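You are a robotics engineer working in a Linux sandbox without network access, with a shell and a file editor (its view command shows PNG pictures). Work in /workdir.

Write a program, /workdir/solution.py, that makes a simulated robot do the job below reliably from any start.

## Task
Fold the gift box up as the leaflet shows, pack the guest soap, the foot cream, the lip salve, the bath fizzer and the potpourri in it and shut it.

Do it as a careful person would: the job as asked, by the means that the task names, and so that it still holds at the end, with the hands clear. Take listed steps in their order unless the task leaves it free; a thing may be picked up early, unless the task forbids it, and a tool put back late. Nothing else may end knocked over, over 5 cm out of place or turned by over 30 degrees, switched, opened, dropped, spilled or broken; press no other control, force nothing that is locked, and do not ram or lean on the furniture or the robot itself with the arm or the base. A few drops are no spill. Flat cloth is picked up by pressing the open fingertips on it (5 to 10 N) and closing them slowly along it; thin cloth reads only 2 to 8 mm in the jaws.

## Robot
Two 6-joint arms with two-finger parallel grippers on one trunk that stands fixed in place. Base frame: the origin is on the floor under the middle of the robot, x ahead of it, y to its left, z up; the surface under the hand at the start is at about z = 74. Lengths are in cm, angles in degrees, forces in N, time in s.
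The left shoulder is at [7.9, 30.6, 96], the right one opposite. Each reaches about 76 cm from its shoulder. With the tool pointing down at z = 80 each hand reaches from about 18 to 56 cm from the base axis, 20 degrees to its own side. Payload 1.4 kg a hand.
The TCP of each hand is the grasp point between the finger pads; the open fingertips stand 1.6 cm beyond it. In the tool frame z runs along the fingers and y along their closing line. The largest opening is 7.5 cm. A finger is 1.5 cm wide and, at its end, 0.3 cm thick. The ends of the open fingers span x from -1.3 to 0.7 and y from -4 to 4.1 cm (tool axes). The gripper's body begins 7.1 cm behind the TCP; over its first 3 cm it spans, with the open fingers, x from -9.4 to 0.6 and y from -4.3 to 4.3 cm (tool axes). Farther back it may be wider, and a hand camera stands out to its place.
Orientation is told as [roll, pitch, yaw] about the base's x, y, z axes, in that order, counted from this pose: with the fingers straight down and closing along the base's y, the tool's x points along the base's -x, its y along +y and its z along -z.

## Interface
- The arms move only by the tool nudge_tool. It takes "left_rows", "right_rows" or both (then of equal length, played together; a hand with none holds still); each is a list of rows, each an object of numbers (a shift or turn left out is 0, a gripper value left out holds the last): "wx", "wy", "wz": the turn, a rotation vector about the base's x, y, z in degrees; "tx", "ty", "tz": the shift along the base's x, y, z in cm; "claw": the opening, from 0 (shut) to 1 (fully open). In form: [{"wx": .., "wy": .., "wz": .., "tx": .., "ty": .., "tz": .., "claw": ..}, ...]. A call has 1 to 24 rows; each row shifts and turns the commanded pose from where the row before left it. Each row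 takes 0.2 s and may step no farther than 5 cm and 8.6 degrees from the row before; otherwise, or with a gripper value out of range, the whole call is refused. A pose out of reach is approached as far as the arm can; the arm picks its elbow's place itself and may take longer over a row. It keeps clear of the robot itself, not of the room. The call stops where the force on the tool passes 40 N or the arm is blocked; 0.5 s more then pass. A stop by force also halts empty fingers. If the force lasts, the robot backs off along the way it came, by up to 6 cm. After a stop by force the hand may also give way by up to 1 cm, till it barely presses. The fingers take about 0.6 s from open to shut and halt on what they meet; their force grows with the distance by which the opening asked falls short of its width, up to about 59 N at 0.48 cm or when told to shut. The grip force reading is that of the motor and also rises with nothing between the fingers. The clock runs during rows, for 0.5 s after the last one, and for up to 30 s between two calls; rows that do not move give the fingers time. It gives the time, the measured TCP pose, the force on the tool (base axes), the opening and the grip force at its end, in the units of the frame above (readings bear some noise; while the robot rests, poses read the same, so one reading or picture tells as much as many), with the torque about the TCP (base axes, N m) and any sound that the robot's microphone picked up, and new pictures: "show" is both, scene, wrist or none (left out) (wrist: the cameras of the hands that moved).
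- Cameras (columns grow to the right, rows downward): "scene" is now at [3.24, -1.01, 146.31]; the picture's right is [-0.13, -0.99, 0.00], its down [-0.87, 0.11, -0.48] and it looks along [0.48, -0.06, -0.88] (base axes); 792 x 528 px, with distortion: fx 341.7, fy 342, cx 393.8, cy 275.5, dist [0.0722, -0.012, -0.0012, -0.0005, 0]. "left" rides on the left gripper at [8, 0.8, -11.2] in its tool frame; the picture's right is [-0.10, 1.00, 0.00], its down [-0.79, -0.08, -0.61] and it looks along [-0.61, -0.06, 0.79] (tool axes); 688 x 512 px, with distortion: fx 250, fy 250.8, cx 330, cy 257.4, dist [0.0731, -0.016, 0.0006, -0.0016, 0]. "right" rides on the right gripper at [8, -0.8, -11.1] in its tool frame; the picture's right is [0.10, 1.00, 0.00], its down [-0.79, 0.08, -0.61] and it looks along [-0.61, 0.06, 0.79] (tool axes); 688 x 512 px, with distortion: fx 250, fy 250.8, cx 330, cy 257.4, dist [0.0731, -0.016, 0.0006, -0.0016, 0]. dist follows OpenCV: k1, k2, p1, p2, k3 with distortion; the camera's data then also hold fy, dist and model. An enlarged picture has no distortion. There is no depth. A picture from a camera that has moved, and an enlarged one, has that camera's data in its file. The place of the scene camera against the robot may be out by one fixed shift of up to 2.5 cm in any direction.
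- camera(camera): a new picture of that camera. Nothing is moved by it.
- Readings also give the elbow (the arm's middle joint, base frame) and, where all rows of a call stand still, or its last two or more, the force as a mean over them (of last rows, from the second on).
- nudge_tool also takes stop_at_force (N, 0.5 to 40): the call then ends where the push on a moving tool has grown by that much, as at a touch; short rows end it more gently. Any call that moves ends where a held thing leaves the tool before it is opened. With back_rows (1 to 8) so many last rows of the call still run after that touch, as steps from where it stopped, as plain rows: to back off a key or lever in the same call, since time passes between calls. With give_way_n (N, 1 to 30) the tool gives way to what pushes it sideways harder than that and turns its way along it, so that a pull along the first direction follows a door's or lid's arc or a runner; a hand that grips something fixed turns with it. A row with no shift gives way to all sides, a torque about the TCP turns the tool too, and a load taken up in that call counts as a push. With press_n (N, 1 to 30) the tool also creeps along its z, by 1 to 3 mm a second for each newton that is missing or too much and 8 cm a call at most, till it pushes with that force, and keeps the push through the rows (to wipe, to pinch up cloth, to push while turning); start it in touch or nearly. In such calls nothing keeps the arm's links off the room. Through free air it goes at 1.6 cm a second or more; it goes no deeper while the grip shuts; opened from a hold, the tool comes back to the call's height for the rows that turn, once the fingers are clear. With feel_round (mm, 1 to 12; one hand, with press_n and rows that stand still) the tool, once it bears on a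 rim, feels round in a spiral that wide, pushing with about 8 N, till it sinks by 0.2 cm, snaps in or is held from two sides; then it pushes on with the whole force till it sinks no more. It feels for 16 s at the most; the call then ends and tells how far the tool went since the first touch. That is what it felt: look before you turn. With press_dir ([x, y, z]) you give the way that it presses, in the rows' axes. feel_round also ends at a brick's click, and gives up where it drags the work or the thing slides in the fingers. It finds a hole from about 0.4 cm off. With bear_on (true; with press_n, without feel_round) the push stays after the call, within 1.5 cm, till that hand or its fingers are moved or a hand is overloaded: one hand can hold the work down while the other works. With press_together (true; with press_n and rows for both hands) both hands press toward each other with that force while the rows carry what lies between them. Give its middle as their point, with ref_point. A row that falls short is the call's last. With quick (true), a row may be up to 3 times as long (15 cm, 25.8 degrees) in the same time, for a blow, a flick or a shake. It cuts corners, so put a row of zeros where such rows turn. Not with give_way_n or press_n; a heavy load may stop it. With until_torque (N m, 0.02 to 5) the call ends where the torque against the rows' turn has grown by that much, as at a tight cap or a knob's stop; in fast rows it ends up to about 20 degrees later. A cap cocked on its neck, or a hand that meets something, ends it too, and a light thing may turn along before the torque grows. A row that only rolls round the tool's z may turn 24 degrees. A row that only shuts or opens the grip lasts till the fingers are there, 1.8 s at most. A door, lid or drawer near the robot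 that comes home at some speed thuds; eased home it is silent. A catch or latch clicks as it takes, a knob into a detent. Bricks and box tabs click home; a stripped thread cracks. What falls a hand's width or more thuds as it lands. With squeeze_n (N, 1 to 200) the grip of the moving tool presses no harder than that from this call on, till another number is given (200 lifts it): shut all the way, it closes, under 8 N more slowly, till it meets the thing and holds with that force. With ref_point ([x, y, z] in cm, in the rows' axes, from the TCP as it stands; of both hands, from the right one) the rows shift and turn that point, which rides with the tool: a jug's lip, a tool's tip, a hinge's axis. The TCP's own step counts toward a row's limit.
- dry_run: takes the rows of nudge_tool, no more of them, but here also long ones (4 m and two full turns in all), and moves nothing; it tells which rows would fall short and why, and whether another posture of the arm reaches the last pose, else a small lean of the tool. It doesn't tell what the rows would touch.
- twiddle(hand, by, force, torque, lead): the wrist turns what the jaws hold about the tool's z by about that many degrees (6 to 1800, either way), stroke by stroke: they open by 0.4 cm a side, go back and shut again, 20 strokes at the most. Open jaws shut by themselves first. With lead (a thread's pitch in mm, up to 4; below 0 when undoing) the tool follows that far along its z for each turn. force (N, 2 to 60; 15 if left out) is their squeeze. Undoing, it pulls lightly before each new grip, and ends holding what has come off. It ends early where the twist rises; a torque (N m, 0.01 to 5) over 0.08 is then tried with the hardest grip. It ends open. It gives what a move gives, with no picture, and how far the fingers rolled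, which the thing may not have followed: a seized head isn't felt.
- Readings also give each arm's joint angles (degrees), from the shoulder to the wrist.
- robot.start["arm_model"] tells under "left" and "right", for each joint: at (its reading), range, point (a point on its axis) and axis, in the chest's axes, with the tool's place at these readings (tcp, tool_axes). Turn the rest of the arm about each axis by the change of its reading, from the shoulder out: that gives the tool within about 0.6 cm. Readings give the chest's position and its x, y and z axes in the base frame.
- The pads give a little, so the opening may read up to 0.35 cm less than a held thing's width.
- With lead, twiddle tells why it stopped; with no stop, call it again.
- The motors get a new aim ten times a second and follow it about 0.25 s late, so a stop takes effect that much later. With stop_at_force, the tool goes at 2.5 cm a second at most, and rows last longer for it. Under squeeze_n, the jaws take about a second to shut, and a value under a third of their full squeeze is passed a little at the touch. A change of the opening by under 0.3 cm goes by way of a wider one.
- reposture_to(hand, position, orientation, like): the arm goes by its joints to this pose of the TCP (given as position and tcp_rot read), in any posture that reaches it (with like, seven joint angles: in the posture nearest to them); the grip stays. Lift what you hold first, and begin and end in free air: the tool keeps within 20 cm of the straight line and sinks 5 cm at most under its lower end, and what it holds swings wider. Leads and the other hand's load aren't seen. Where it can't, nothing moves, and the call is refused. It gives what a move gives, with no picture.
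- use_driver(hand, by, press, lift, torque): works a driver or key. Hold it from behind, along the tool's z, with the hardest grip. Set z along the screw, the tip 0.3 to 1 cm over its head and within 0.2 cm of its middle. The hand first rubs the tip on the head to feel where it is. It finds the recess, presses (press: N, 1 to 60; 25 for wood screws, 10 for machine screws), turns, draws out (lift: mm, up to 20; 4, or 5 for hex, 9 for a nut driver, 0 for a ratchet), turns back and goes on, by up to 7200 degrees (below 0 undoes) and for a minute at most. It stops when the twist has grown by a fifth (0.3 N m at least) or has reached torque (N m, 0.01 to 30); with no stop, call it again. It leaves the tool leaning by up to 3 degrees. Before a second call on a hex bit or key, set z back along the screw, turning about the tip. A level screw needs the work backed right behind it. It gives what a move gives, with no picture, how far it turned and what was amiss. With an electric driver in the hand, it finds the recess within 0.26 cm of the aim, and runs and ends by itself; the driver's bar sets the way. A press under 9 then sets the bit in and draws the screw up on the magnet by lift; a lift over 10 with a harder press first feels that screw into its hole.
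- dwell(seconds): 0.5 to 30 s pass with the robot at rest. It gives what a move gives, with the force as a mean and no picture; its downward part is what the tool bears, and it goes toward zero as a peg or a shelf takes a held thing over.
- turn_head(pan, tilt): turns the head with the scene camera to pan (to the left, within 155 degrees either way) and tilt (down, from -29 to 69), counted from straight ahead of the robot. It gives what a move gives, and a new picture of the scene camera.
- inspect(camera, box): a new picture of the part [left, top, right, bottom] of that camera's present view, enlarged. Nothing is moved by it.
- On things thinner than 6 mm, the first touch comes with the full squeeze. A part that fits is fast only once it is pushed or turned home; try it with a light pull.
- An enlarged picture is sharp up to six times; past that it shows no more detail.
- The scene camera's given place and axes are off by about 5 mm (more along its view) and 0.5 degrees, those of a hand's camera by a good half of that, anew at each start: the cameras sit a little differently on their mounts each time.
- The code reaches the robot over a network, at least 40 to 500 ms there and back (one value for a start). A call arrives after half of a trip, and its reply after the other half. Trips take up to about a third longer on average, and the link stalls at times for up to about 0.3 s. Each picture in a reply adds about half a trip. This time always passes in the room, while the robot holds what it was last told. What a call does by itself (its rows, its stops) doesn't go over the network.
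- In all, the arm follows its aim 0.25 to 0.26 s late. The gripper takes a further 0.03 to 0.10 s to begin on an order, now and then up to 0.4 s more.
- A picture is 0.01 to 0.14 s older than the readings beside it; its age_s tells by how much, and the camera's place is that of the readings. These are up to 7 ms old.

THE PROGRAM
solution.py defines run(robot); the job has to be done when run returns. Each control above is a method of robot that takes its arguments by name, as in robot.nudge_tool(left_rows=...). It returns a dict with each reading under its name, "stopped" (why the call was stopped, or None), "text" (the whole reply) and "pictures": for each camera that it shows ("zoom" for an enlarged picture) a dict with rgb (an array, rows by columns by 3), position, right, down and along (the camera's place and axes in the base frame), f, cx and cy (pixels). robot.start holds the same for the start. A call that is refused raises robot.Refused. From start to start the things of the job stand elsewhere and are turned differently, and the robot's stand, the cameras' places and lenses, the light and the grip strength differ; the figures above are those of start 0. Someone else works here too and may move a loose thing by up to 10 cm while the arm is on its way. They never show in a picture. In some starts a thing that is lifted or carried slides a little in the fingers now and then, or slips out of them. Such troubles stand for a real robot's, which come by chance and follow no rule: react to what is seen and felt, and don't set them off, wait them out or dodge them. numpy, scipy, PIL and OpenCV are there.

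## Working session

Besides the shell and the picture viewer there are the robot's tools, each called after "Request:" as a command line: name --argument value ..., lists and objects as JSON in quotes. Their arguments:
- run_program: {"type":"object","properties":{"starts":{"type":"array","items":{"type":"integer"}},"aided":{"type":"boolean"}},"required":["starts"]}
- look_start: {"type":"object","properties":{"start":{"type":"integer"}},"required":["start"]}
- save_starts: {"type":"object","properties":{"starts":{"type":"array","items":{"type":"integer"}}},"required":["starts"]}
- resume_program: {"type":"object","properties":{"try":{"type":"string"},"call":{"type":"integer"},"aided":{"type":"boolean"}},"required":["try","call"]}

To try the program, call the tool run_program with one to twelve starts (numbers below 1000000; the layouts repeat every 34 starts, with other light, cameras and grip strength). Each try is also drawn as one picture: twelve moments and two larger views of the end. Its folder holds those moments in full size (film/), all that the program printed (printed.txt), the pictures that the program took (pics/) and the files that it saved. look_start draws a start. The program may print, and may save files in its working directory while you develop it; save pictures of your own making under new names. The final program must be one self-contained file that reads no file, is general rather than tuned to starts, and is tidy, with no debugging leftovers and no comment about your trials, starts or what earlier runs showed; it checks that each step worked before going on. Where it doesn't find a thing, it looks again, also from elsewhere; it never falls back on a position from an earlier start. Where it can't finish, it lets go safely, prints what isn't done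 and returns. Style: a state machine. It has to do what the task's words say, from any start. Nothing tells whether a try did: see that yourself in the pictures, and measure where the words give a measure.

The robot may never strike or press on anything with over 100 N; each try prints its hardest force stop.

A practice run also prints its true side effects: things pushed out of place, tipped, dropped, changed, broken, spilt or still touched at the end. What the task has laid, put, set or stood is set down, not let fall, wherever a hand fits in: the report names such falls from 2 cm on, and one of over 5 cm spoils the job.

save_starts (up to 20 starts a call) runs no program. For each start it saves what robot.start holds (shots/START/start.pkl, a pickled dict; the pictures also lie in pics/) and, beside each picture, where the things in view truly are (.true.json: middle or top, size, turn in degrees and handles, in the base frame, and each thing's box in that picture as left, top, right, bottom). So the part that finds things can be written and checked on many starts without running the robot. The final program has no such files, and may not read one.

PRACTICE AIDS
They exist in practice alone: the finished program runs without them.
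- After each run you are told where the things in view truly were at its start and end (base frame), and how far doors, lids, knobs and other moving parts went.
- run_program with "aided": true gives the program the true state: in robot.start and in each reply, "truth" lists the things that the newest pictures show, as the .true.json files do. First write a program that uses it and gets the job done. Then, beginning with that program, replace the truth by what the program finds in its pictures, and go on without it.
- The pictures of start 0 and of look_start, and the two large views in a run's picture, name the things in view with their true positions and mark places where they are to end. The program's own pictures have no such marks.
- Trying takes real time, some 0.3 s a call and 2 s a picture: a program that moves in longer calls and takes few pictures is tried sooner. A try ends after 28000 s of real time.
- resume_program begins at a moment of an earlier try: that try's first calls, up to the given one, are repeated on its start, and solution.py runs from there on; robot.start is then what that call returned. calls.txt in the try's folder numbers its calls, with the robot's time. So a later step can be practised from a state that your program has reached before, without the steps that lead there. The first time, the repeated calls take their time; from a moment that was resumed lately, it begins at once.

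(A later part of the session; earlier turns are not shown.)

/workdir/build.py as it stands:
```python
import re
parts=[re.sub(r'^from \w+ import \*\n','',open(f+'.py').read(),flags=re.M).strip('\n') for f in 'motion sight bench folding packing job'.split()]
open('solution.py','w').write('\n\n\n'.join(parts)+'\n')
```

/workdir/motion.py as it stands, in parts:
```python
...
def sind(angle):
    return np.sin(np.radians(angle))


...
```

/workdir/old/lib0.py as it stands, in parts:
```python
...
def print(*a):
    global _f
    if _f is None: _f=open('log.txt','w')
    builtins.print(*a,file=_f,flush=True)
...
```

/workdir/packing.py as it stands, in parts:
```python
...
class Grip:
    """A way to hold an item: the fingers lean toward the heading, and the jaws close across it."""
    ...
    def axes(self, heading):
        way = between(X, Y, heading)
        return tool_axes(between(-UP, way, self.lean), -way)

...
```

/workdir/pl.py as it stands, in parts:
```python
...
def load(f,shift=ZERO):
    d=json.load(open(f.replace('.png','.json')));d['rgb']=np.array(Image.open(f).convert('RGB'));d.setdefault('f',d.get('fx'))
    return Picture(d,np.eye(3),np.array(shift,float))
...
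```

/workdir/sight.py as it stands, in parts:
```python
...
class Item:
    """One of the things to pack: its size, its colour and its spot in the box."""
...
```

Request:
run_program --starts '[0,1,2,3,4,5,6,7]' --aided true

```text
start 0: the program ran to its end; ended at 22 s after 284 calls; force stops 0; side effects: none; picture: runs/091_start0/film.png
truly, at the start (base frame, cm): gift box middle [42.8, -14.4, 74.1], turned -22.0 degrees; guest soap middle [36.8, -38.8, 75.0], turned -4.0 degrees; gift box inside top [42.8, -14.3, 74.3], turned -22.0 degrees; foot cream middle [54.9, -48.8, 75.0], turned -142.0 degrees; lip salve middle [57.5, -39.0, 74.8], turned -171.0 degrees; bath fizzer middle [49.0, 37.0, 75.0], turned 44.0 degrees; potpourri middle [28.2, 11.4, 75.0], turned 17.0 degrees; gift box inner wall middle [36.2, -30.6, 74.1], turned to 0.0 degrees (shut 90.0, open 0.0); gift box wall top middle [37.3, -28.0, 74.1], turned to -0.0 degrees (shut 90.0, open 0.0); gift box front wall middle [38.4, -25.3, 74.1], turned to -0.0 degrees (shut 90.0, open 0.0); gift box left front ear middle [28.0, -21.1, 74.1], turned to -0.0 degrees (shut 90.0, open 0.0); gift box right front ear middle [48.7, -29.5, 74.1], turned to -0.0 degrees (shut 90.0, open 0.0); gift box left side middle [32.4, -10.2, 74.1], turned to 0.0 degrees (shut 90.0, open 0.0); gift box right side middle [53.2, -18.6, 74.1], turned to 0.0 degrees (shut 90.0, open 0.0); gift box left lid wing middle [42.0, 11.0, 74.1], turned to 0.0 degrees (shut 90.0, open 0.0); gift box back wall middle [47.1, -3.5, 74.1], turned to -0.0 degrees (shut 90.0, open 0.0)
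truly, at the end (base frame, cm): gift box middle [42.8, -14.4, 74.1], turned -22.0 degrees; guest soap middle [36.8, -38.8, 75.0], turned -4.0 degrees; gift box inside top [42.8, -14.3, 74.3], turned -22.0 degrees; foot cream middle [54.9, -48.8, 75.0], turned -142.0 degrees; lip salve middle [57.5, -39.0, 74.8], turned -171.0 degrees; bath fizzer middle [49.0, 37.0, 75.0], turned 44.0 degrees; potpourri middle [28.2, 11.4, 75.0], turned 17.0 degrees; gift box inner wall middle [36.2, -30.6, 74.1], turned to 0.0 degrees (shut 90.0, open 0.0); gift box wall top middle [37.3, -28.0, 74.1], turned to -0.0 degrees (shut 90.0, open 0.0); gift box front wall middle [38.4, -25.3, 74.1], turned to -0.0 degrees (shut 90.0, open 0.0); gift box left front ear middle [28.0, -21.1, 74.1], turned to -0.0 degrees (shut 90.0, open 0.0); gift box right front ear middle [48.7, -29.5, 74.1], turned to -0.0 degrees (shut 90.0, open 0.0); gift box left side middle [32.4, -10.2, 74.1], turned to 0.0 degrees (shut 90.0, open 0.0); gift box right side middle [53.2, -18.6, 74.1], turned to 0.0 degrees (shut 90.0, open 0.0); gift box left lid wing middle [42.0, 11.0, 74.1], turned to 0.0 degrees (shut 90.0, open 0.0); gift box back wall middle [47.1, -3.5, 74.1], turned to -0.0 degrees (shut 90.0, open 0.0)
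truly, parts that move: gift box inner wall turns from 90 (shut) to 0 (open) degrees: 0 at the start, 0 to 0 on the way, 0 at the end; gift box wall top turns from 90 (shut) to 0 (open) degrees: -0 at the start, -0 to -0 on the way, -0 at the end; gift box front wall turns from 90 (shut) to 0 (open) degrees: -0 at the start, -0 to -0 on the way, -0 at the end; gift box left front ear turns from 90 (shut) to 0 (open) degrees: -0 at the start, -0 to -0 on the way, -0 at the end; gift box right front ear turns from 90 (shut) to 0 (open) degrees: -0 at the start, -0 to -0 on the way, -0 at the end; gift box left side turns from 90 (shut) to 0 (open) degrees: 0 at the start, 0 to 0 on the way, 0 at the end; gift box right side turns from 90 (shut) to 0 (open) degrees: 0 at the start, 0 to 0 on the way, 0 at the end; gift box left lid wing turns from 90 (shut) to 0 (open) degrees: 0 at the start, 0 to 0 on the way, 0 at the end

start 1: the program ran to its end; ended at 92 s after 284 calls; force stops 0; side effects: none; picture: runs/091_start1/film.png
truly, at the start (base frame, cm): gift box middle [37.3, 1.4, 74.1], turned 5.0 degrees; guest soap middle [28.0, -28.6, 75.0], turned 35.0 degrees; gift box inside top [37.3, 1.6, 74.3], turned 5.0 degrees; foot cream middle [46.4, -26.6, 75.0], turned -51.0 degrees; lip salve middle [44.1, -41.9, 74.8], turned 8.0 degrees; bath fizzer middle [41.1, 45.9, 75.0], turned -169.0 degrees; potpourri middle [58.6, 37.3, 75.0], turned 101.0 degrees; gift box lid flap middle [34.3, 35.0, 74.1], turned to 0.0 degrees (shut 90.0, open 0.0); gift box lid middle [35.3, 24.3, 74.1], turned to 0.0 degrees (shut 90.0, open 0.0); gift box right lid wing middle [45.4, 25.5, 74.1], turned to 0.0 degrees (shut 90.0, open 0.0); gift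 box left lid wing middle [25.1, 23.7, 74.1], turned to 0.0 degrees (shut 90.0, open 0.0); gift box inner wall middle [38.8, -15.9, 74.1], turned to 0.0 degrees (shut 90.0, open 0.0); gift box back wall middle [36.2, 13.1, 74.1], turned to -0.0 degrees (shut 90.0, open 0.0); gift box left front ear middle [27.1, -11.2, 74.1], turned to -0.0 degrees (shut 90.0, open 0.0); gift box wall top middle [38.5, -13.1, 74.1], turned to -0.0 degrees (shut 90.0, open 0.0); gift box right back ear middle [47.4, 14.1, 74.1], turned to 0.0 degrees (shut 90.0, open 0.0)
truly, at the end (base frame, cm): gift box middle [37.3, 1.4, 74.1], turned 5.0 degrees; guest soap middle [28.0, -28.6, 75.0], turned 35.0 degrees; gift box inside top [37.3, 1.6, 74.3], turned 5.0 degrees; foot cream middle [46.4, -26.6, 75.0], turned -51.0 degrees; lip salve middle [44.1, -41.9, 74.8], turned 8.0 degrees; bath fizzer middle [41.1, 45.9, 75.0], turned -169.0 degrees; potpourri middle [58.6, 37.3, 75.0], turned 101.0 degrees; gift box lid flap middle [34.3, 35.0, 74.1], turned to 0.0 degrees (shut 90.0, open 0.0); gift box lid middle [35.3, 24.3, 74.1], turned to 0.0 degrees (shut 90.0, open 0.0); gift box right lid wing middle [45.4, 25.5, 74.1], turned to 0.0 degrees (shut 90.0, open 0.0); gift box left lid wing middle [25.1, 23.7, 74.1], turned to 0.0 degrees (shut 90.0, open 0.0); gift box inner wall middle [38.8, -15.9, 74.1], turned to 0.0 degrees (shut 90.0, open 0.0); gift box back wall middle [36.2, 13.1, 74.1], turned to -0.0 degrees (shut 90.0, open 0.0); gift box left front ear middle [27.1, -11.2, 74.1], turned to -0.0 degrees (shut 90.0, open 0.0); gift box wall top middle [38.5, -13.1, 74.1], turned to -0.0 degrees (shut 90.0, open 0.0); gift box right back ear middle [47.4, 14.1, 74.1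], turned to 0.0 degrees (shut 90.0, open 0.0)
truly, parts that move: gift box lid flap turns from 90 (shut) to 0 (open) degrees: 0 at the start, 0 to 0 on the way, 0 at the end; gift box lid turns from 90 (shut) to 0 (open) degrees: 0 at the start, 0 to 0 on the way, 0 at the end; gift box right lid wing turns from 90 (shut) to 0 (open) degrees: 0 at the start, 0 to 0 on the way, 0 at the end; gift box left lid wing turns from 90 (shut) to 0 (open) degrees: 0 at the start, 0 to 0 on the way, 0 at the end; gift box inner wall turns from 90 (shut) to 0 (open) degrees: 0 at the start, 0 to 0 on the way, 0 at the end; gift box back wall turns from 90 (shut) to 0 (open) degrees: -0 at the start, -0 to -0 on the way, -0 at the end; gift box left front ear turns from 90 (shut) to 0 (open) degrees: -0 at the start, -0 to -0 on the way, -0 at the end; gift box wall top turns from 90 (shut) to 0 (open) degrees: -0 at the start, -0 to -0 on the way, -0 at the end

start 2: the program ran to its end; ended at 58 s after 282 calls; force stops 0; side effects: none; picture: runs/091_start2/film.png
truly, at the start (base frame, cm): gift box middle [45.3, -1.1, 74.1], turned 28.0 degrees; guest soap middle [55.8, -38.1, 75.0], turned -134.0 degrees; gift box inside top [45.2, -0.9, 74.3], turned 28.0 degrees; foot cream middle [34.6, -32.4, 75.0], turned -4.0 degrees; lip salve middle [58.0, -28.0, 74.8], turned 119.0 degrees; bath fizzer middle [37.7, 39.4, 75.0], turned -123.0 degrees; potpourri middle [54.7, 33.8, 75.0], turned -62.0 degrees; gift box left side middle [35.4, -6.4, 74.1], turned to 0.0 degrees (shut 90.0, open 0.0); gift box left back ear middle [29.9, 3.9, 74.1], turned to 0.0 degrees (shut 90.0, open 0.0); gift box left front ear middle [41.0, -16.7, 74.1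], turned to -0.0 degrees (shut 90.0, open 0.0); gift box left lid wing middle [25.4, 14.6, 74.1], turned to 0.0 degrees (shut 90.0, open 0.0); gift box back wall middle [39.8, 9.3, 74.1], turned to -0.0 degrees (shut 90.0, open 0.0); gift box lid middle [34.5, 19.1, 74.1], turned to 0.0 degrees (shut 90.0, open 0.0); gift box front wall middle [50.8, -11.4, 74.1], turned to -0.0 degrees (shut 90.0, open 0.0); gift box wall top middle [52.2, -14.0, 74.1], turned to -0.0 degrees (shut 90.0, open 0.0); gift box lid flap middle [29.4, 28.6, 74.1], turned to 0.0 degrees (shut 90.0, open 0.0)
truly, at the end (base frame, cm): gift box middle [45.3, -1.1, 74.1], turned 28.0 degrees; guest soap middle [55.8, -38.1, 75.0], turned -134.0 degrees; gift box inside top [45.2, -0.9, 74.3], turned 28.0 degrees; foot cream middle [34.6, -32.4, 75.0], turned -4.0 degrees; lip salve middle [58.0, -28.0, 74.8], turned 119.0 degrees; bath fizzer middle [37.7, 39.4, 75.0], turned -123.0 degrees; potpourri middle [54.7, 33.8, 75.0], turned -62.0 degrees; gift box left side middle [35.4, -6.4, 74.1], turned to 0.0 degrees (shut 90.0, open 0.0); gift box left back ear middle [29.9, 3.9, 74.1], turned to 0.0 degrees (shut 90.0, open 0.0); gift box left front ear middle [41.0, -16.7, 74.1], turned to -0.0 degrees (shut 90.0, open 0.0); gift box left lid wing middle [25.4, 14.6, 74.1], turned to 0.0 degrees (shut 90.0, open 0.0); gift box back wall middle [39.8, 9.3, 74.1], turned to -0.0 degrees (shut 90.0, open 0.0); gift box lid middle [34.5, 19.1, 74.1], turned to 0.0 degrees (shut 90.0, open 0.0); gift box front wall middle [50.8, -11.4, 74.1], turned to -0.0 degrees (shut 90.0, open 0.0); gift box wall top middle [52.2, -14.0, 74.1], turned to -0.0 degrees (shut 90.0, open 0.0); gift box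 lid flap middle [29.4, 28.6, 74.1], turned to 0.0 degrees (shut 90.0, open 0.0)
truly, parts that move: gift box left side turns from 90 (shut) to 0 (open) degrees: 0 at the start, 0 to 0 on the way, 0 at the end; gift box left back ear turns from 90 (shut) to 0 (open) degrees: 0 at the start, 0 to 0 on the way, 0 at the end; gift box left front ear turns from 90 (shut) to 0 (open) degrees: -0 at the start, -0 to -0 on the way, -0 at the end; gift box left lid wing turns from 90 (shut) to 0 (open) degrees: 0 at the start, 0 to 0 on the way, 0 at the end; gift box back wall turns from 90 (shut) to 0 (open) degrees: -0 at the start, -0 to -0 on the way, -0 at the end; gift box lid turns from 90 (shut) to 0 (open) degrees: 0 at the start, 0 to 0 on the way, 0 at the end; gift box front wall turns from 90 (shut) to 0 (open) degrees: -0 at the start, -0 to -0 on the way, -0 at the end; gift box wall top turns from 90 (shut) to 0 (open) degrees: -0 at the start, -0 to -0 on the way, -0 at the end

start 3: the program ran to its end; ended at 29 s after 281 calls; force stops 0; side effects: none; picture: runs/091_start3/film.png
truly, at the start (base frame, cm): gift box middle [43.6, -15.7, 74.1], turned -17.0 degrees; guest soap middle [35.7, -46.4, 75.0], turned -35.0 degrees; gift box inside top [43.6, -15.5, 74.3], turned -17.0 degrees; foot cream middle [49.3, -47.5, 75.0], turned 84.0 degrees; lip salve middle [73.8, -29.7, 74.8], turned -96.0 degrees; bath fizzer middle [40.7, 25.8, 75.0], turned 86.0 degrees; potpourri middle [53.4, 29.1, 75.0], turned 90.0 degrees; gift box left back ear middle [36.4, -1.2, 74.1], turned to 0.0 degrees (shut 90.0, open 0.0); gift box left lid wing middle [40.8, 9.6, 74.1], turned to 0.0 degrees (shut 90.0, open 0.0); gift box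 left side middle [32.9, -12.3, 74.1], turned to 0.0 degrees (shut 90.0, open 0.0); gift box left front ear middle [29.3, -23.5, 74.1], turned to -0.0 degrees (shut 90.0, open 0.0); gift box front wall middle [40.0, -26.9, 74.1], turned to -0.0 degrees (shut 90.0, open 0.0); gift box wall top middle [39.2, -29.6, 74.1], turned to -0.0 degrees (shut 90.0, open 0.0); gift box inner wall middle [38.3, -32.3, 74.1], turned to 0.0 degrees (shut 90.0, open 0.0); gift box back wall middle [47.1, -4.5, 74.1], turned to -0.0 degrees (shut 90.0, open 0.0); gift box lid middle [50.4, 6.2, 74.1], turned to 0.0 degrees (shut 90.0, open 0.0)
truly, at the end (base frame, cm): gift box middle [43.6, -15.7, 74.1], turned -17.0 degrees; guest soap middle [35.7, -46.4, 75.0], turned -35.0 degrees; gift box inside top [43.6, -15.5, 74.3], turned -17.0 degrees; foot cream middle [49.3, -47.5, 75.0], turned 84.0 degrees; lip salve middle [73.8, -29.7, 74.8], turned -96.0 degrees; bath fizzer middle [40.7, 25.8, 75.0], turned 86.0 degrees; potpourri middle [53.4, 29.1, 75.0], turned 90.0 degrees; gift box left back ear middle [36.4, -1.2, 74.1], turned to 0.0 degrees (shut 90.0, open 0.0); gift box left lid wing middle [40.8, 9.6, 74.1], turned to 0.0 degrees (shut 90.0, open 0.0); gift box left side middle [32.9, -12.3, 74.1], turned to 0.0 degrees (shut 90.0, open 0.0); gift box left front ear middle [29.3, -23.5, 74.1], turned to -0.0 degrees (shut 90.0, open 0.0); gift box front wall middle [40.0, -26.9, 74.1], turned to -0.0 degrees (shut 90.0, open 0.0); gift box wall top middle [39.2, -29.6, 74.1], turned to -0.0 degrees (shut 90.0, open 0.0); gift box inner wall middle [38.3, -32.3, 74.1], turned to 0.0 degrees (shut 90.0, open 0.0); gift box back wall middle [47.1, -4.5, 74.1], turned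 to -0.0 degrees (shut 90.0, open 0.0); gift box lid middle [50.4, 6.2, 74.1], turned to 0.0 degrees (shut 90.0, open 0.0)
truly, parts that move: gift box left back ear turns from 90 (shut) to 0 (open) degrees: 0 at the start, 0 to 0 on the way, 0 at the end; gift box left lid wing turns from 90 (shut) to 0 (open) degrees: 0 at the start, 0 to 0 on the way, 0 at the end; gift box left side turns from 90 (shut) to 0 (open) degrees: 0 at the start, 0 to 0 on the way, 0 at the end; gift box left front ear turns from 90 (shut) to 0 (open) degrees: -0 at the start, -0 to -0 on the way, -0 at the end; gift box front wall turns from 90 (shut) to 0 (open) degrees: -0 at the start, -0 to -0 on the way, -0 at the end; gift box wall top turns from 90 (shut) to 0 (open) degrees: -0 at the start, -0 to -0 on the way, -0 at the end; gift box inner wall turns from 90 (shut) to 0 (open) degrees: 0 at the start, 0 to 0 on the way, 0 at the end; gift box back wall turns from 90 (shut) to 0 (open) degrees: -0 at the start, -0 to -0 on the way, -0 at the end

start 4: the program ran to its end; ended at 62 s after 279 calls; force stops 0; side effects: none; picture: runs/091_start4/film.png
truly, at the start (base frame, cm): gift box middle [50.1, -7.8, 74.1], turned -24.0 degrees; guest soap middle [41.4, -42.3, 75.0], turned -79.0 degrees; gift box inside top [50.2, -7.6, 74.3], turned -24.0 degrees; foot cream middle [51.8, -36.8, 75.0], turned 77.0 degrees; lip salve middle [43.4, -34.9, 74.8], turned 161.0 degrees; bath fizzer middle [33.9, 13.2, 75.0], turned 168.0 degrees; potpourri middle [37.2, 20.2, 75.0], turned 87.0 degrees; gift box inner wall middle [42.9, -23.7, 74.1], turned to 0.0 degrees (shut 90.0, open 0.0); gift box wall top middle [44.1, -21.1, 74.1], turned to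 -0.0 degrees (shut 90.0, open 0.0); gift box left front ear middle [35.0, -13.8, 74.1], turned to -0.0 degrees (shut 90.0, open 0.0); gift box front wall middle [45.3, -18.5, 74.1], turned to -0.0 degrees (shut 90.0, open 0.0); gift box left side middle [39.9, -3.1, 74.1], turned to 0.0 degrees (shut 90.0, open 0.0); gift box left back ear middle [44.8, 7.5, 74.1], turned to 0.0 degrees (shut 90.0, open 0.0); gift box right front ear middle [55.4, -23.1, 74.1], turned to -0.0 degrees (shut 90.0, open 0.0); gift box left lid wing middle [50.5, 17.6, 74.1], turned to 0.0 degrees (shut 90.0, open 0.0); gift box back wall middle [55.0, 2.9, 74.1], turned to -0.0 degrees (shut 90.0, open 0.0)
truly, at the end (base frame, cm): gift box middle [50.1, -7.8, 74.1], turned -24.0 degrees; guest soap middle [41.4, -42.3, 75.0], turned -79.0 degrees; gift box inside top [50.2, -7.6, 74.3], turned -24.0 degrees; foot cream middle [51.8, -36.8, 75.0], turned 77.0 degrees; lip salve middle [43.4, -34.9, 74.8], turned 161.0 degrees; bath fizzer middle [33.9, 13.2, 75.0], turned 168.0 degrees; potpourri middle [37.2, 20.2, 75.0], turned 87.0 degrees; gift box inner wall middle [42.9, -23.7, 74.1], turned to 0.0 degrees (shut 90.0, open 0.0); gift box left front ear middle [35.0, -13.8, 74.1], turned to -0.0 degrees (shut 90.0, open 0.0); gift box wall top middle [44.1, -21.1, 74.1], turned to -0.0 degrees (shut 90.0, open 0.0); gift box front wall middle [45.3, -18.5, 74.1], turned to -0.0 degrees (shut 90.0, open 0.0); gift box left side middle [39.9, -3.1, 74.1], turned to 0.0 degrees (shut 90.0, open 0.0); gift box left back ear middle [44.8, 7.5, 74.1], turned to 0.0 degrees (shut 90.0, open 0.0); gift box right front ear middle [55.4, -23.1, 74.1], turned to -0.0 degrees (shut 90.0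, open 0.0); gift box left lid wing middle [50.5, 17.6, 74.1], turned to 0.0 degrees (shut 90.0, open 0.0); gift box back wall middle [55.0, 2.9, 74.1], turned to -0.0 degrees (shut 90.0, open 0.0)
truly, parts that move: gift box inner wall turns from 90 (shut) to 0 (open) degrees: 0 at the start, 0 to 0 on the way, 0 at the end; gift box wall top turns from 90 (shut) to 0 (open) degrees: -0 at the start, -0 to -0 on the way, -0 at the end; gift box left front ear turns from 90 (shut) to 0 (open) degrees: -0 at the start, -0 to -0 on the way, -0 at the end; gift box front wall turns from 90 (shut) to 0 (open) degrees: -0 at the start, -0 to -0 on the way, -0 at the end; gift box left side turns from 90 (shut) to 0 (open) degrees: 0 at the start, 0 to 0 on the way, 0 at the end; gift box left back ear turns from 90 (shut) to 0 (open) degrees: 0 at the start, 0 to 0 on the way, 0 at the end; gift box right front ear turns from 90 (shut) to 0 (open) degrees: -0 at the start, -0 to -0 on the way, -0 at the end; gift box left lid wing turns from 90 (shut) to 0 (open) degrees: 0 at the start, 0 to 0 on the way, 0 at the end

start 5: the program ran to its end; ended at 36 s after 280 calls; force stops 0; side effects: none; picture: runs/091_start5/film.png
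truly, at the start (base frame, cm): gift box middle [35.4, 1.1, 74.1], turned -1.0 degrees; guest soap middle [33.6, -31.7, 75.0], turned -98.0 degrees; gift box inside top [35.4, 1.2, 74.3], turned -1.0 degrees; foot cream middle [50.8, -44.2, 75.0], turned -55.0 degrees; lip salve middle [50.1, -25.9, 74.8], turned 77.0 degrees; bath fizzer middle [54.4, 30.8, 75.0], turned 106.0 degrees; potpourri middle [45.3, 44.3, 75.0], turned -86.0 degrees; gift box back wall middle [35.6, 12.8, 74.1], turned to -0.0 degrees (shut 90.0, open 0.0); gift box left back ear middle [24.4, 12.9, 74.1], turned to 0.0 degrees (shut 90.0, open 0.0); gift box left side middle [24.2, 1.2, 74.1], turned to 0.0 degrees (shut 90.0, open 0.0); gift box lid middle [35.8, 24.0, 74.1], turned to 0.0 degrees (shut 90.0, open 0.0); gift box left lid wing middle [25.6, 24.5, 74.1], turned to 0.0 degrees (shut 90.0, open 0.0); gift box inner wall middle [35.2, -16.4, 74.1], turned to 0.0 degrees (shut 90.0, open 0.0); gift box wall top middle [35.2, -13.6, 74.1], turned to -0.0 degrees (shut 90.0, open 0.0); gift box right back ear middle [46.8, 12.6, 74.1], turned to 0.0 degrees (shut 90.0, open 0.0); gift box left front ear middle [24.1, -10.5, 74.1], turned to -0.0 degrees (shut 90.0, open 0.0)
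truly, at the end (base frame, cm): gift box middle [35.4, 1.1, 74.1], turned -1.0 degrees; guest soap middle [33.6, -31.7, 75.0], turned -98.0 degrees; gift box inside top [35.4, 1.2, 74.3], turned -1.0 degrees; foot cream middle [50.8, -44.2, 75.0], turned -55.0 degrees; lip salve middle [50.1, -25.9, 74.8], turned 77.0 degrees; bath fizzer middle [54.4, 30.8, 75.0], turned 106.0 degrees; potpourri middle [45.3, 44.3, 75.0], turned -86.0 degrees; gift box back wall middle [35.6, 12.8, 74.1], turned to -0.0 degrees (shut 90.0, open 0.0); gift box left back ear middle [24.4, 12.9, 74.1], turned to 0.0 degrees (shut 90.0, open 0.0); gift box left side middle [24.2, 1.2, 74.1], turned to 0.0 degrees (shut 90.0, open 0.0); gift box lid middle [35.8, 24.0, 74.1], turned to 0.0 degrees (shut 90.0, open 0.0); gift box left lid wing middle [25.6, 24.5, 74.1], turned to 0.0 degrees (shut 90.0, open 0.0); gift box inner wall middle [35.2, -16.4, 74.1], turned to 0.0 degrees (shut 90.0, open 0.0); gift box wall top middle [35.2, -13.6, 74.1], turned to -0.0 degrees (shut 90.0, open 0.0); gift box right back ear middle [46.8, 12.6, 74.1], turned to 0.0 degrees (shut 90.0, open 0.0); gift box left front ear middle [24.1, -10.5, 74.1], turned to -0.0 degrees (shut 90.0, open 0.0)
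truly, parts that move: gift box back wall turns from 90 (shut) to 0 (open) degrees: -0 at the start, -0 to -0 on the way, -0 at the end; gift box left back ear turns from 90 (shut) to 0 (open) degrees: 0 at the start, 0 to 0 on the way, 0 at the end; gift box left side turns from 90 (shut) to 0 (open) degrees: 0 at the start, 0 to 0 on the way, 0 at the end; gift box lid turns from 90 (shut) to 0 (open) degrees: 0 at the start, 0 to 0 on the way, 0 at the end; gift box left lid wing turns from 90 (shut) to 0 (open) degrees: 0 at the start, 0 to 0 on the way, 0 at the end; gift box inner wall turns from 90 (shut) to 0 (open) degrees: 0 at the start, 0 to 0 on the way, 0 at the end; gift box wall top turns from 90 (shut) to 0 (open) degrees: -0 at the start, -0 to -0 on the way, -0 at the end; gift box right back ear turns from 90 (shut) to 0 (open) degrees: 0 at the start, 0 to 0 on the way, 0 at the end

start 6: the program ran to its end; ended at 19 s after 281 calls; force stops 0; side effects: none; picture: runs/091_start6/film.png
truly, at the start (base frame, cm): gift box middle [50.7, -0.3, 74.1], turned 16.0 degrees; guest soap middle [69.4, -25.2, 75.0], turned -111.0 degrees; gift box inside top [50.7, -0.2, 74.3], turned 16.0 degrees; foot cream middle [36.6, -19.4, 75.0], turned -83.0 degrees; lip salve middle [43.1, -41.4, 74.8], turned 164.0 degrees; bath fizzer middle [55.8, 43.6, 75.0], turned -50.0 degrees; potpourri middle [40.7, 42.0, 75.0], turned 59.0 degrees; gift box left front ear middle [43.3, -14.8, 74.1], turned to -0.0 degrees (shut 90.0, open 0.0); gift box left side middle [39.9, -3.5, 74.1], turned to 0.0 degrees (shut 90.0, open 0.0); gift box front wall middle [54.0, -11.6, 74.1], turned to -0.0 degrees (shut 90.0, open 0.0); gift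 box wall top middle [54.8, -14.4, 74.1], turned to -0.0 degrees (shut 90.0, open 0.0); gift box inner wall middle [55.6, -17.1, 74.1], turned to 0.0 degrees (shut 90.0, open 0.0); gift box lid flap middle [41.2, 32.0, 74.1], turned to 0.0 degrees (shut 90.0, open 0.0); gift box left back ear middle [36.7, 7.7, 74.1], turned to 0.0 degrees (shut 90.0, open 0.0); gift box right front ear middle [64.8, -8.4, 74.1], turned to -0.0 degrees (shut 90.0, open 0.0); gift box back wall middle [47.4, 10.9, 74.1], turned to -0.0 degrees (shut 90.0, open 0.0)
truly, at the end (base frame, cm): gift box middle [50.7, -0.3, 74.1], turned 16.0 degrees; guest soap middle [69.4, -25.2, 75.0], turned -111.0 degrees; gift box inside top [50.7, -0.2, 74.3], turned 16.0 degrees; foot cream middle [36.6, -19.4, 75.0], turned -83.0 degrees; lip salve middle [43.1, -41.4, 74.8], turned 164.0 degrees; bath fizzer middle [55.8, 43.6, 75.0], turned -50.0 degrees; potpourri middle [40.7, 42.0, 75.0], turned 59.0 degrees; gift box left front ear middle [43.3, -14.8, 74.1], turned to -0.0 degrees (shut 90.0, open 0.0); gift box left side middle [39.9, -3.5, 74.1], turned to 0.0 degrees (shut 90.0, open 0.0); gift box front wall middle [54.0, -11.6, 74.1], turned to -0.0 degrees (shut 90.0, open 0.0); gift box wall top middle [54.8, -14.4, 74.1], turned to -0.0 degrees (shut 90.0, open 0.0); gift box inner wall middle [55.6, -17.1, 74.1], turned to 0.0 degrees (shut 90.0, open 0.0); gift box lid flap middle [41.2, 32.0, 74.1], turned to 0.0 degrees (shut 90.0, open 0.0); gift box left back ear middle [36.7, 7.7, 74.1], turned to 0.0 degrees (shut 90.0, open 0.0); gift box right front ear middle [64.8, -8.4, 74.1], turned to -0.0 degrees (shut 90.0, open 0.0); gift box back wall middle [47.4, 10.9, 74.1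], turned to -0.0 degrees (shut 90.0, open 0.0)
truly, parts that move: gift box left front ear turns from 90 (shut) to 0 (open) degrees: -0 at the start, -0 to -0 on the way, -0 at the end; gift box left side turns from 90 (shut) to 0 (open) degrees: 0 at the start, 0 to 0 on the way, 0 at the end; gift box front wall turns from 90 (shut) to 0 (open) degrees: -0 at the start, -0 to -0 on the way, -0 at the end; gift box wall top turns from 90 (shut) to 0 (open) degrees: -0 at the start, -0 to -0 on the way, -0 at the end; gift box inner wall turns from 90 (shut) to 0 (open) degrees: 0 at the start, 0 to 0 on the way, 0 at the end; gift box lid flap turns from 90 (shut) to 0 (open) degrees: 0 at the start, 0 to 0 on the way, 0 at the end; gift box left back ear turns from 90 (shut) to 0 (open) degrees: 0 at the start, 0 to 0 on the way, 0 at the end; gift box right front ear turns from 90 (shut) to 0 (open) degrees: -0 at the start, -0 to -0 on the way, -0 at the end

start 7: the program ran to its end; ended at 31 s after 280 calls; force stops 0; side effects: none; picture: runs/091_start7/film.png
truly, at the start (base frame, cm): gift box middle [36.7, 12.2, 74.1], turned -160.0 degrees; guest soap middle [29.0, -30.3, 75.0], turned 86.0 degrees; gift box inside top [36.8, 12.0, 74.3], turned -160.0 degrees; foot cream middle [38.2, -39.5, 75.0], turned 28.0 degrees; lip salve middle [60.8, -30.4, 74.8], turned 6.0 degrees; bath fizzer middle [37.7, 38.4, 75.0], turned 51.0 degrees; potpourri middle [51.9, 36.1, 75.0], turned -179.0 degrees; gift box right side middle [26.2, 8.3, 74.1], turned to 0.0 degrees (shut 90.0, open 0.0); gift box right front ear middle [22.2, 19.4, 74.1], turned to -0.0 degrees (shut 90.0, open 0.0); gift box front wall middle [32.7,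 23.2, 74.1], turned to -0.0 degrees (shut 90.0, open 0.0); gift box wall top middle [31.8, 25.9, 74.1], turned to -0.0 degrees (shut 90.0, open 0.0); gift box right back ear middle [30.2, -2.6, 74.1], turned to 0.0 degrees (shut 90.0, open 0.0); gift box back wall middle [40.7, 1.1, 74.1], turned to -0.0 degrees (shut 90.0, open 0.0); gift box inner wall middle [30.8, 28.6, 74.1], turned to 0.0 degrees (shut 90.0, open 0.0); gift box left side middle [47.3, 16.0, 74.1], turned to 0.0 degrees (shut 90.0, open 0.0); gift box left front ear middle [43.3, 27.0, 74.1], turned to -0.0 degrees (shut 90.0, open 0.0)
truly, at the end (base frame, cm): gift box middle [36.7, 12.2, 74.1], turned -160.0 degrees; guest soap middle [29.0, -30.3, 75.0], turned 86.0 degrees; gift box inside top [36.8, 12.0, 74.3], turned -160.0 degrees; foot cream middle [38.2, -39.5, 75.0], turned 28.0 degrees; lip salve middle [60.8, -30.4, 74.8], turned 6.0 degrees; bath fizzer middle [37.7, 38.4, 75.0], turned 51.0 degrees; potpourri middle [51.9, 36.1, 75.0], turned -179.0 degrees; gift box right side middle [26.2, 8.3, 74.1], turned to 0.0 degrees (shut 90.0, open 0.0); gift box right front ear middle [22.2, 19.4, 74.1], turned to -0.0 degrees (shut 90.0, open 0.0); gift box front wall middle [32.7, 23.2, 74.1], turned to -0.0 degrees (shut 90.0, open 0.0); gift box wall top middle [31.8, 25.9, 74.1], turned to -0.0 degrees (shut 90.0, open 0.0); gift box right back ear middle [30.2, -2.6, 74.1], turned to 0.0 degrees (shut 90.0, open 0.0); gift box back wall middle [40.7, 1.1, 74.1], turned to -0.0 degrees (shut 90.0, open 0.0); gift box inner wall middle [30.8, 28.6, 74.1], turned to 0.0 degrees (shut 90.0, open 0.0); gift box left side middle [47.3, 16.0, 74.1], turned to 0.0 degrees (shut 90.0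, open 0.0); gift box left front ear middle [43.3, 27.0, 74.1], turned to -0.0 degrees (shut 90.0, open 0.0)
truly, parts that move: gift box right side turns from 90 (shut) to 0 (open) degrees: 0 at the start, 0 to 0 on the way, 0 at the end; gift box right front ear turns from 90 (shut) to 0 (open) degrees: -0 at the start, -0 to -0 on the way, -0 at the end; gift box front wall turns from 90 (shut) to 0 (open) degrees: -0 at the start, -0 to -0 on the way, -0 at the end; gift box wall top turns from 90 (shut) to 0 (open) degrees: -0 at the start, -0 to -0 on the way, -0 at the end; gift box right back ear turns from 90 (shut) to 0 (open) degrees: 0 at the start, 0 to 0 on the way, 0 at the end; gift box back wall turns from 90 (shut) to 0 (open) degrees: -0 at the start, -0 to -0 on the way, -0 at the end; gift box inner wall turns from 90 (shut) to 0 (open) degrees: 0 at the start, 0 to 0 on the way, 0 at the end; gift box left side turns from 90 (shut) to 0 (open) degrees: 0 at the start, 0 to 0 on the way, 0 at the end
```

```bash
cd /workdir && python3 build.py && cat > t32.py <<'E'
import pickle,glob,re,collections
from job import *
D=[r for f in glob.glob('runs/091_start*/out.pkl') for r in pickle.load(open(f,'rb'))]
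print([r[5] for r in D if r[5]][3])
C=collections.Counter(re.sub(r'-?[\d.]+','#',r[5]['text'])[:260] for r in D if r[5])
for k,v in C.most_common(8): print(v,k)
E
python3 t32.py | cut -c1-900
```

```text
{'stopped': None, 'text': 'every row is in reach', 'every row is in reach': '', 'truth': [{'name': 'gift box', 'centre': [36.7, 12.2, 74.1], 'size': [17.3, 18.3, 0.3], 'yaw': -160.0, 'tilt': 0, 'foot_top_z': [74.0, 74.3]}, {'name': 'guest soap', 'centre': [29.0, -30.3, 75.0], 'size': [5.8, 4.0, 2.0], 'yaw': 86.0, 'tilt': 0, 'foot_top_z': [74.0, 76.0]}, {'name': 'gift box inside', 'top': [36.8, 12.0, 74.3], 'size': [14.6, 14.6], 'yaw': -160.0}, {'name': 'foot cream', 'centre': [38.2, -39.5, 75.0], 'size': [7.8, 3.0, 2.0], 'yaw': 28.0, 'tilt': 0, 'foot_top_z': [74.0, 76.0]}, {'name': 'lip salve', 'centre': [60.8, -30.4, 74.8], 'size': [4.2, 4.2, 1.7], 'yaw': 6.0, 'tilt': 0, 'foot_top_z': [74.0, 75.7]}, {'name': 'bath fizzer', 'centre': [37.7, 38.4, 75.0], 'size': [4.8, 4.8, 2.0], 'yaw': 51.0, 'tilt': 0, 'foot_top_z': [74.0, 76.0]}, {'name': 'potpourri', 'centre': [51.9, 36.1, 75.0], 'size'
1653 every row is in reach
509 right hand would fall short: row # (row #: the arm would meet the robot's body; short by # cm and # degrees; no clear posture reaches the last pose from here; it does with the tool turned by [#, #, #] degrees about the base axes)
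56 right hand would fall short: row # (row #: the arm would meet the robot's body; short by # cm and # degrees; no clear posture reaches the last pose from here)
16 right hand would fall short: row #, # (row #: the arm would meet the robot's body; short by # cm and # degrees; no clear posture reaches the last pose from here)
13 right hand would fall short: row #, # (row #: the arm would meet the robot's body; short by # cm and # degrees; no clear posture reaches the last pose from here; it does with the tool turned by [#, #, #] degrees about the base axes)
2 right hand would fall short: row # (row #: the arm would meet the robot's body; short by # cm and # degrees; another posture of the arm reaches the last pose)
2 right hand would fall short: row #, # (row #: the arm would meet the robot's body; short by # cm and # degrees; another posture of the arm reaches the last pose)
```

```bash
cd /workdir && cat > t32.py <<'E'
import pickle,glob,re,collections
from job import *
D=[r for f in glob.glob('runs/091_start*/out.pkl') for r in pickle.load(open(f,'rb'))]
T={r[:4]:r for r in D}
a=Arm(pickle.load(open('shots/32/start.pkl','rb')),'right');it=Item('s',(5.8,4,2),0,0,(0,0))
def pose(x,y,h,l): return np.array([x,y,74.35+.9*abs(sind(l))]),Grip(it,0,l).axes(h)
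def ch(r):
    if not r[5]: return '.'
    tip,R=pose(*r[:4]);m=not((tip + R @ CAMERA)[0] < TRUNK + 1 or (tip - 14 * R[:, 2])[0] < TRUNK + 4)
    ok='every' in r[5]['text']
    return 'O' if ok and m else 'o' if ok else 'X' if m else 'x'
if __name__=='__main__':
  for x in (21,23,25,27,29):
    print('x',x,'y=-20,-27,-33,-38,-43,-50; heading -120..120')
    for l in (-30,-20,-10,0,10,25,40):
        print(f'{l:4}',' '.join(''.join(ch(T[x,y,h,l]) for h in range(-120,121,20)) for y in (-20,-27,-33,-38,-43,-50)))
E
python3 t32.py
```

```text
x 21 y=-20,-27,-33,-38,-43,-50; heading -120..120
 -30 .xxOoooooOxxx xxxOoooooOxxx xxxOoooooOxxx xxxOoooooOxx. xooOoooooOxx. oooOoooooOx..
 -20 .xxoooooooxxx xxxoooooooxxx xxxoooooooxxx xxxoooooooxx. xxooooooooxx. oooooooooox..
 -10 .xxxoooooxxxx xxxxoooooxxxx xxxxoooooxxxx xxxxoooooxxx. xxoooooooxx.. oooooooooo...
   0 ..xxooooxxxxx .xxxoooooxxxx xxxxoooooxxx. xxxxooooxxxx. xxxooooooxx.. oooooooooo...
  10 ..xxxxxxxxxxx .xxxxxxxxxxxx xxxxxxxxxxxx. xxxxxxxxxxx.. xxxxxxxoxx... oooxxooooo...
  25 ...xxxxxxxxxX ..xxx....xxx. .xxx....xxx.. Xxxx..xxxx... Xxxxxxxxxx... Ooxxxoooo....
  40 ....xx....xx. ...xx....xx.. ..xx....xx... .xx....xx.... Xxx...xxx.... Oxxxxooo.....
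x 23 y=-20,-27,-33,-38,-43,-50; heading -120..120
 -30 .xOOOOOOOOOxx xxOOOOOOOOOxx xxOOOOOOOOOxx xxOOOOOOOOOx. xoOOOOOOOOOx. ooOOOOOOOOO..
 -20 .xOOoooooOOxx xxOOoooooOOxx xxOOoooooOOxx xxOOoooooOOx. xoOOoooooOOx. ooOOoooooOO..
 -10 .xoooooooooxx xxoooooooooxx xxoooooooooxx xxooooooooox. xoooooooooo.. ooooooooooo..
   0 ..oooooooooxx .xoooooooooxx xxooooooooox. xxooooooooox. xoooooooooo.. oooooooooo...
  10 ..oxxxxxxooxX .xoxxxxxxooxX Xxoxxxxxxoox. Xxoxxxxxooo.. Xooxxxxoooo.. Oooxxooooo...
  25 ...xxxxxxxxXX ..xxxx..xxxX. .Xxxx..xxxx.. XXxxxxxxxx... XOxxxxxoxx... OOoxxoooo....
  40 ....xx....xO. ...xx....xx.. ..xx....xx... .Ox....xxx... OOx...xxx.... OOoxxxooo....
x 25 y=-20,-27,-33,-38,-43,-50; heading -120..120
 -30 .OOOOOOOOOOOx xOOOOOOOOOOOx xOOOOOOOOOOOx xOOOOOOOOOOOx oOOOOOOOOOOO. oOOOOOOOOOO..
 -20 .OOOOOOOOOOOx xOOOOOOOOOOOx xOOOOOOOOOOOx xOOOOOOOOOOO. oOOOOOOOOOOO. oOOOOOOOOOO..
 -10 .OOOoooooOOOX XOOOoooooOOOX XOOOoooooOOOX XOOOoooooOOO. OOOOoooooOO.. OOOOoooooOO..
   0 ..OOoooooOOOX .OOOoooooOOOX XOOOoooooOOO. XOOOoooooOOO. OOOOoooooOO.. OOOOoooooO...
  10 ..OoxxxxxoOOX .OOoxxxxxoOOX XOOoxxxxxoOO. XOOoxxxxooO.. OOOoxxxoooO.. OOOoxooooo...
  25 ...xxxxxxoOOO ..OxxxxxxoOO. .OOxxxxxxoO.. OOOxxxxxooO.. OOOxxxxooo... OOOxxooooo...
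  40 ...xxx...ooO. ...xx....oo.. ..ox....xo... .Oox...xoo... OOox..xoo.... OOoxxxooo....
x 27 y=-20,-27,-33,-38,-43,-50; heading -120..120
 -30 .OOOOOOOOOOOO OOOOOOOOOOOOO OOOOOOOOOOOOO OOOOOOOOOOOOO OOOOOOOOOOOO. OOOOOOOOOOO..
 -20 .OOOOOOOOOOOX OOOOOOOOOOOOX OOOOOOOOOOOOX OOOOOOOOOOOO. OOOOOOOOOOOO. OOOOOOOOOOO..
 -10 .OOOOOOOOOOOO OOOOOOOOOOOOO OOOOOOOOOOOOO OOOOOOOOOOOO. OOOOOOOOOOO.. OOOOOOOOOOO..
   0 .OOOOoooOOOOO .OOOOoooOOOOO OOOOOoooOOOO. OOOOOoooOOOO. OOOOOoooOOO.. OOOOOoooOOO..
  10 ..OOoxxxoOOOO .OOOoxxxoOOOO OOOOoxxxoOOO. OOOOoxxxoOO.. OOOOoxxooOO.. OOOOoooooO...
  25 ...OxxxxxOOOO ..OOxxxxxOOO. .OOOxxxxxOO.. OOOOxxxxoOO.. OOOOxxxooO... OOOOxxoooO...
  40 ...oxxx..oOO. ..Oox...xoO.. ..Oox...xoO.. .OOo...xoo... OOOoxxxooo... OOOoxxooo....
x 29 y=-20,-27,-33,-38,-43,-50; heading -120..120
 -30 .OOOOOOOOOOOO OOOOOOOOOOOOO OOOOOOOOOOOOO OOOOOOOOOOOOO OOOOOOOOOOOO. OOOOOOOOOOO..
 -20 .OOOOOOOOOOOO OOOOOOOOOOOOO OOOOOOOOOOOOO OOOOOOOOOOOO. OOOOOOOOOOOO. OOOOOOOOOOO..
 -10 .OOOOOOOOOOOO OOOOOOOOOOOOO OOOOOOOOOOOOO OOOOOOOOOOOO. OOOOOOOOOOOO. OOOOOOOOOOO..
   0 .OOOOOOOOOOOO .OOOOOOOOOOOO OOOOOOOOOOOO. OOOOOOOOOOOO. OOOOOOOOOOO.. OOOOOOOOOOO..
  10 ..OOOoooOOOOO .OOOOoooOOOOO OOOOOoooOOOO. OOOOOoooOOO.. OOOOOoooOOO.. OOOOOoooOO...
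  25 ..OOxxxxoOOOO ..OOxxxxoOOO. .OOOxxxxoOO.. OOOOxxxxoOO.. OOOOxxxooO... OOOOxooooO...
  40 ...OxxxxxOOO. ..OOxx..xOO.. ..OOx..xoOO.. .OOOx.xxoO... OOOOxxxooO... OOOOxoooo....
```

```bash
cd /workdir && cat > t33.py <<'E'
from t32 import *
from scipy.optimize import differential_evolution
S=[r for r in D if r[5] and r[1]>-40]
ok=np.array(['every' in r[5]['text'] for r in S]);P=[pose(*r[:4]) for r in S]
tx=np.array([p[0][0] for p in P]);Rx=np.array([p[1][0] for p in P])
def gap(v): return np.minimum.reduce([tx+Rx@CAMERA-v[0], tx+Rx@[v[1],0,v[2]]-v[3]*abs(Rx[:,1])-v[4], tx+Rx@[v[5],0,v[6]]-v[7]])
def cost(v): g=gap(v);return np.maximum(0,np.where(ok,-g,g)+.05).sum()
for s in range(3):
    r=differential_evolution(cost,[(14,22),(-11,-5),(-14,-6),(0,6),(12,22),(-10,2),(-28,-10),(14,26)],seed=s,maxiter=300);print(np.round(r.x,1),round(r.fun,2),((gap(r.x)>0)!=ok).sum(),len(ok))
for pt in ([-9.4,4.3,-9],[-9.4,4.3,-11],[-9,0,-11],[-8,0,-12]):
    m=(tx+Rx@CAMERA>=20.5)&(tx+Rx@[0,0,-14]>=21.5);g=tx+Rx@[pt[0],0,pt[2]]-pt[1]*abs(Rx[:,1]);print(pt,np.sort(g[m&~ok])[-5:].round(1),np.sort(g[m&ok])[:5].round(1))
E
python3 t33.py
```

```text
[ 14.2  -5.6  -6.2   4.5  19.    2.  -17.1  20.5] 91.42 73 1519
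[ 14.   -5.   -6.    1.7  22.    2.  -18.3  20.3] 87.48 80 1519
[ 14.   -5.   -6.    1.8  21.9   2.  -18.4  20.3] 87.51 80 1519
[-9.4, 4.3, -9] [19.6 19.6 19.6 19.6 19.6] [17. 17. 17. 17. 17.]
[-9.4, 4.3, -11] [19.4 19.4 19.4 19.4 19.4] [16.5 16.5 16.5 16.5 16.5]
[-9, 0, -11] [23.6 23.6 23.6 23.6 23.6] [20.4 20.4 20.4 20.4 20.4]
[-8, 0, -12] [23.4 23.4 23.4 23.4 23.4] [20.5 20.5 20.5 20.5 20.5]
```

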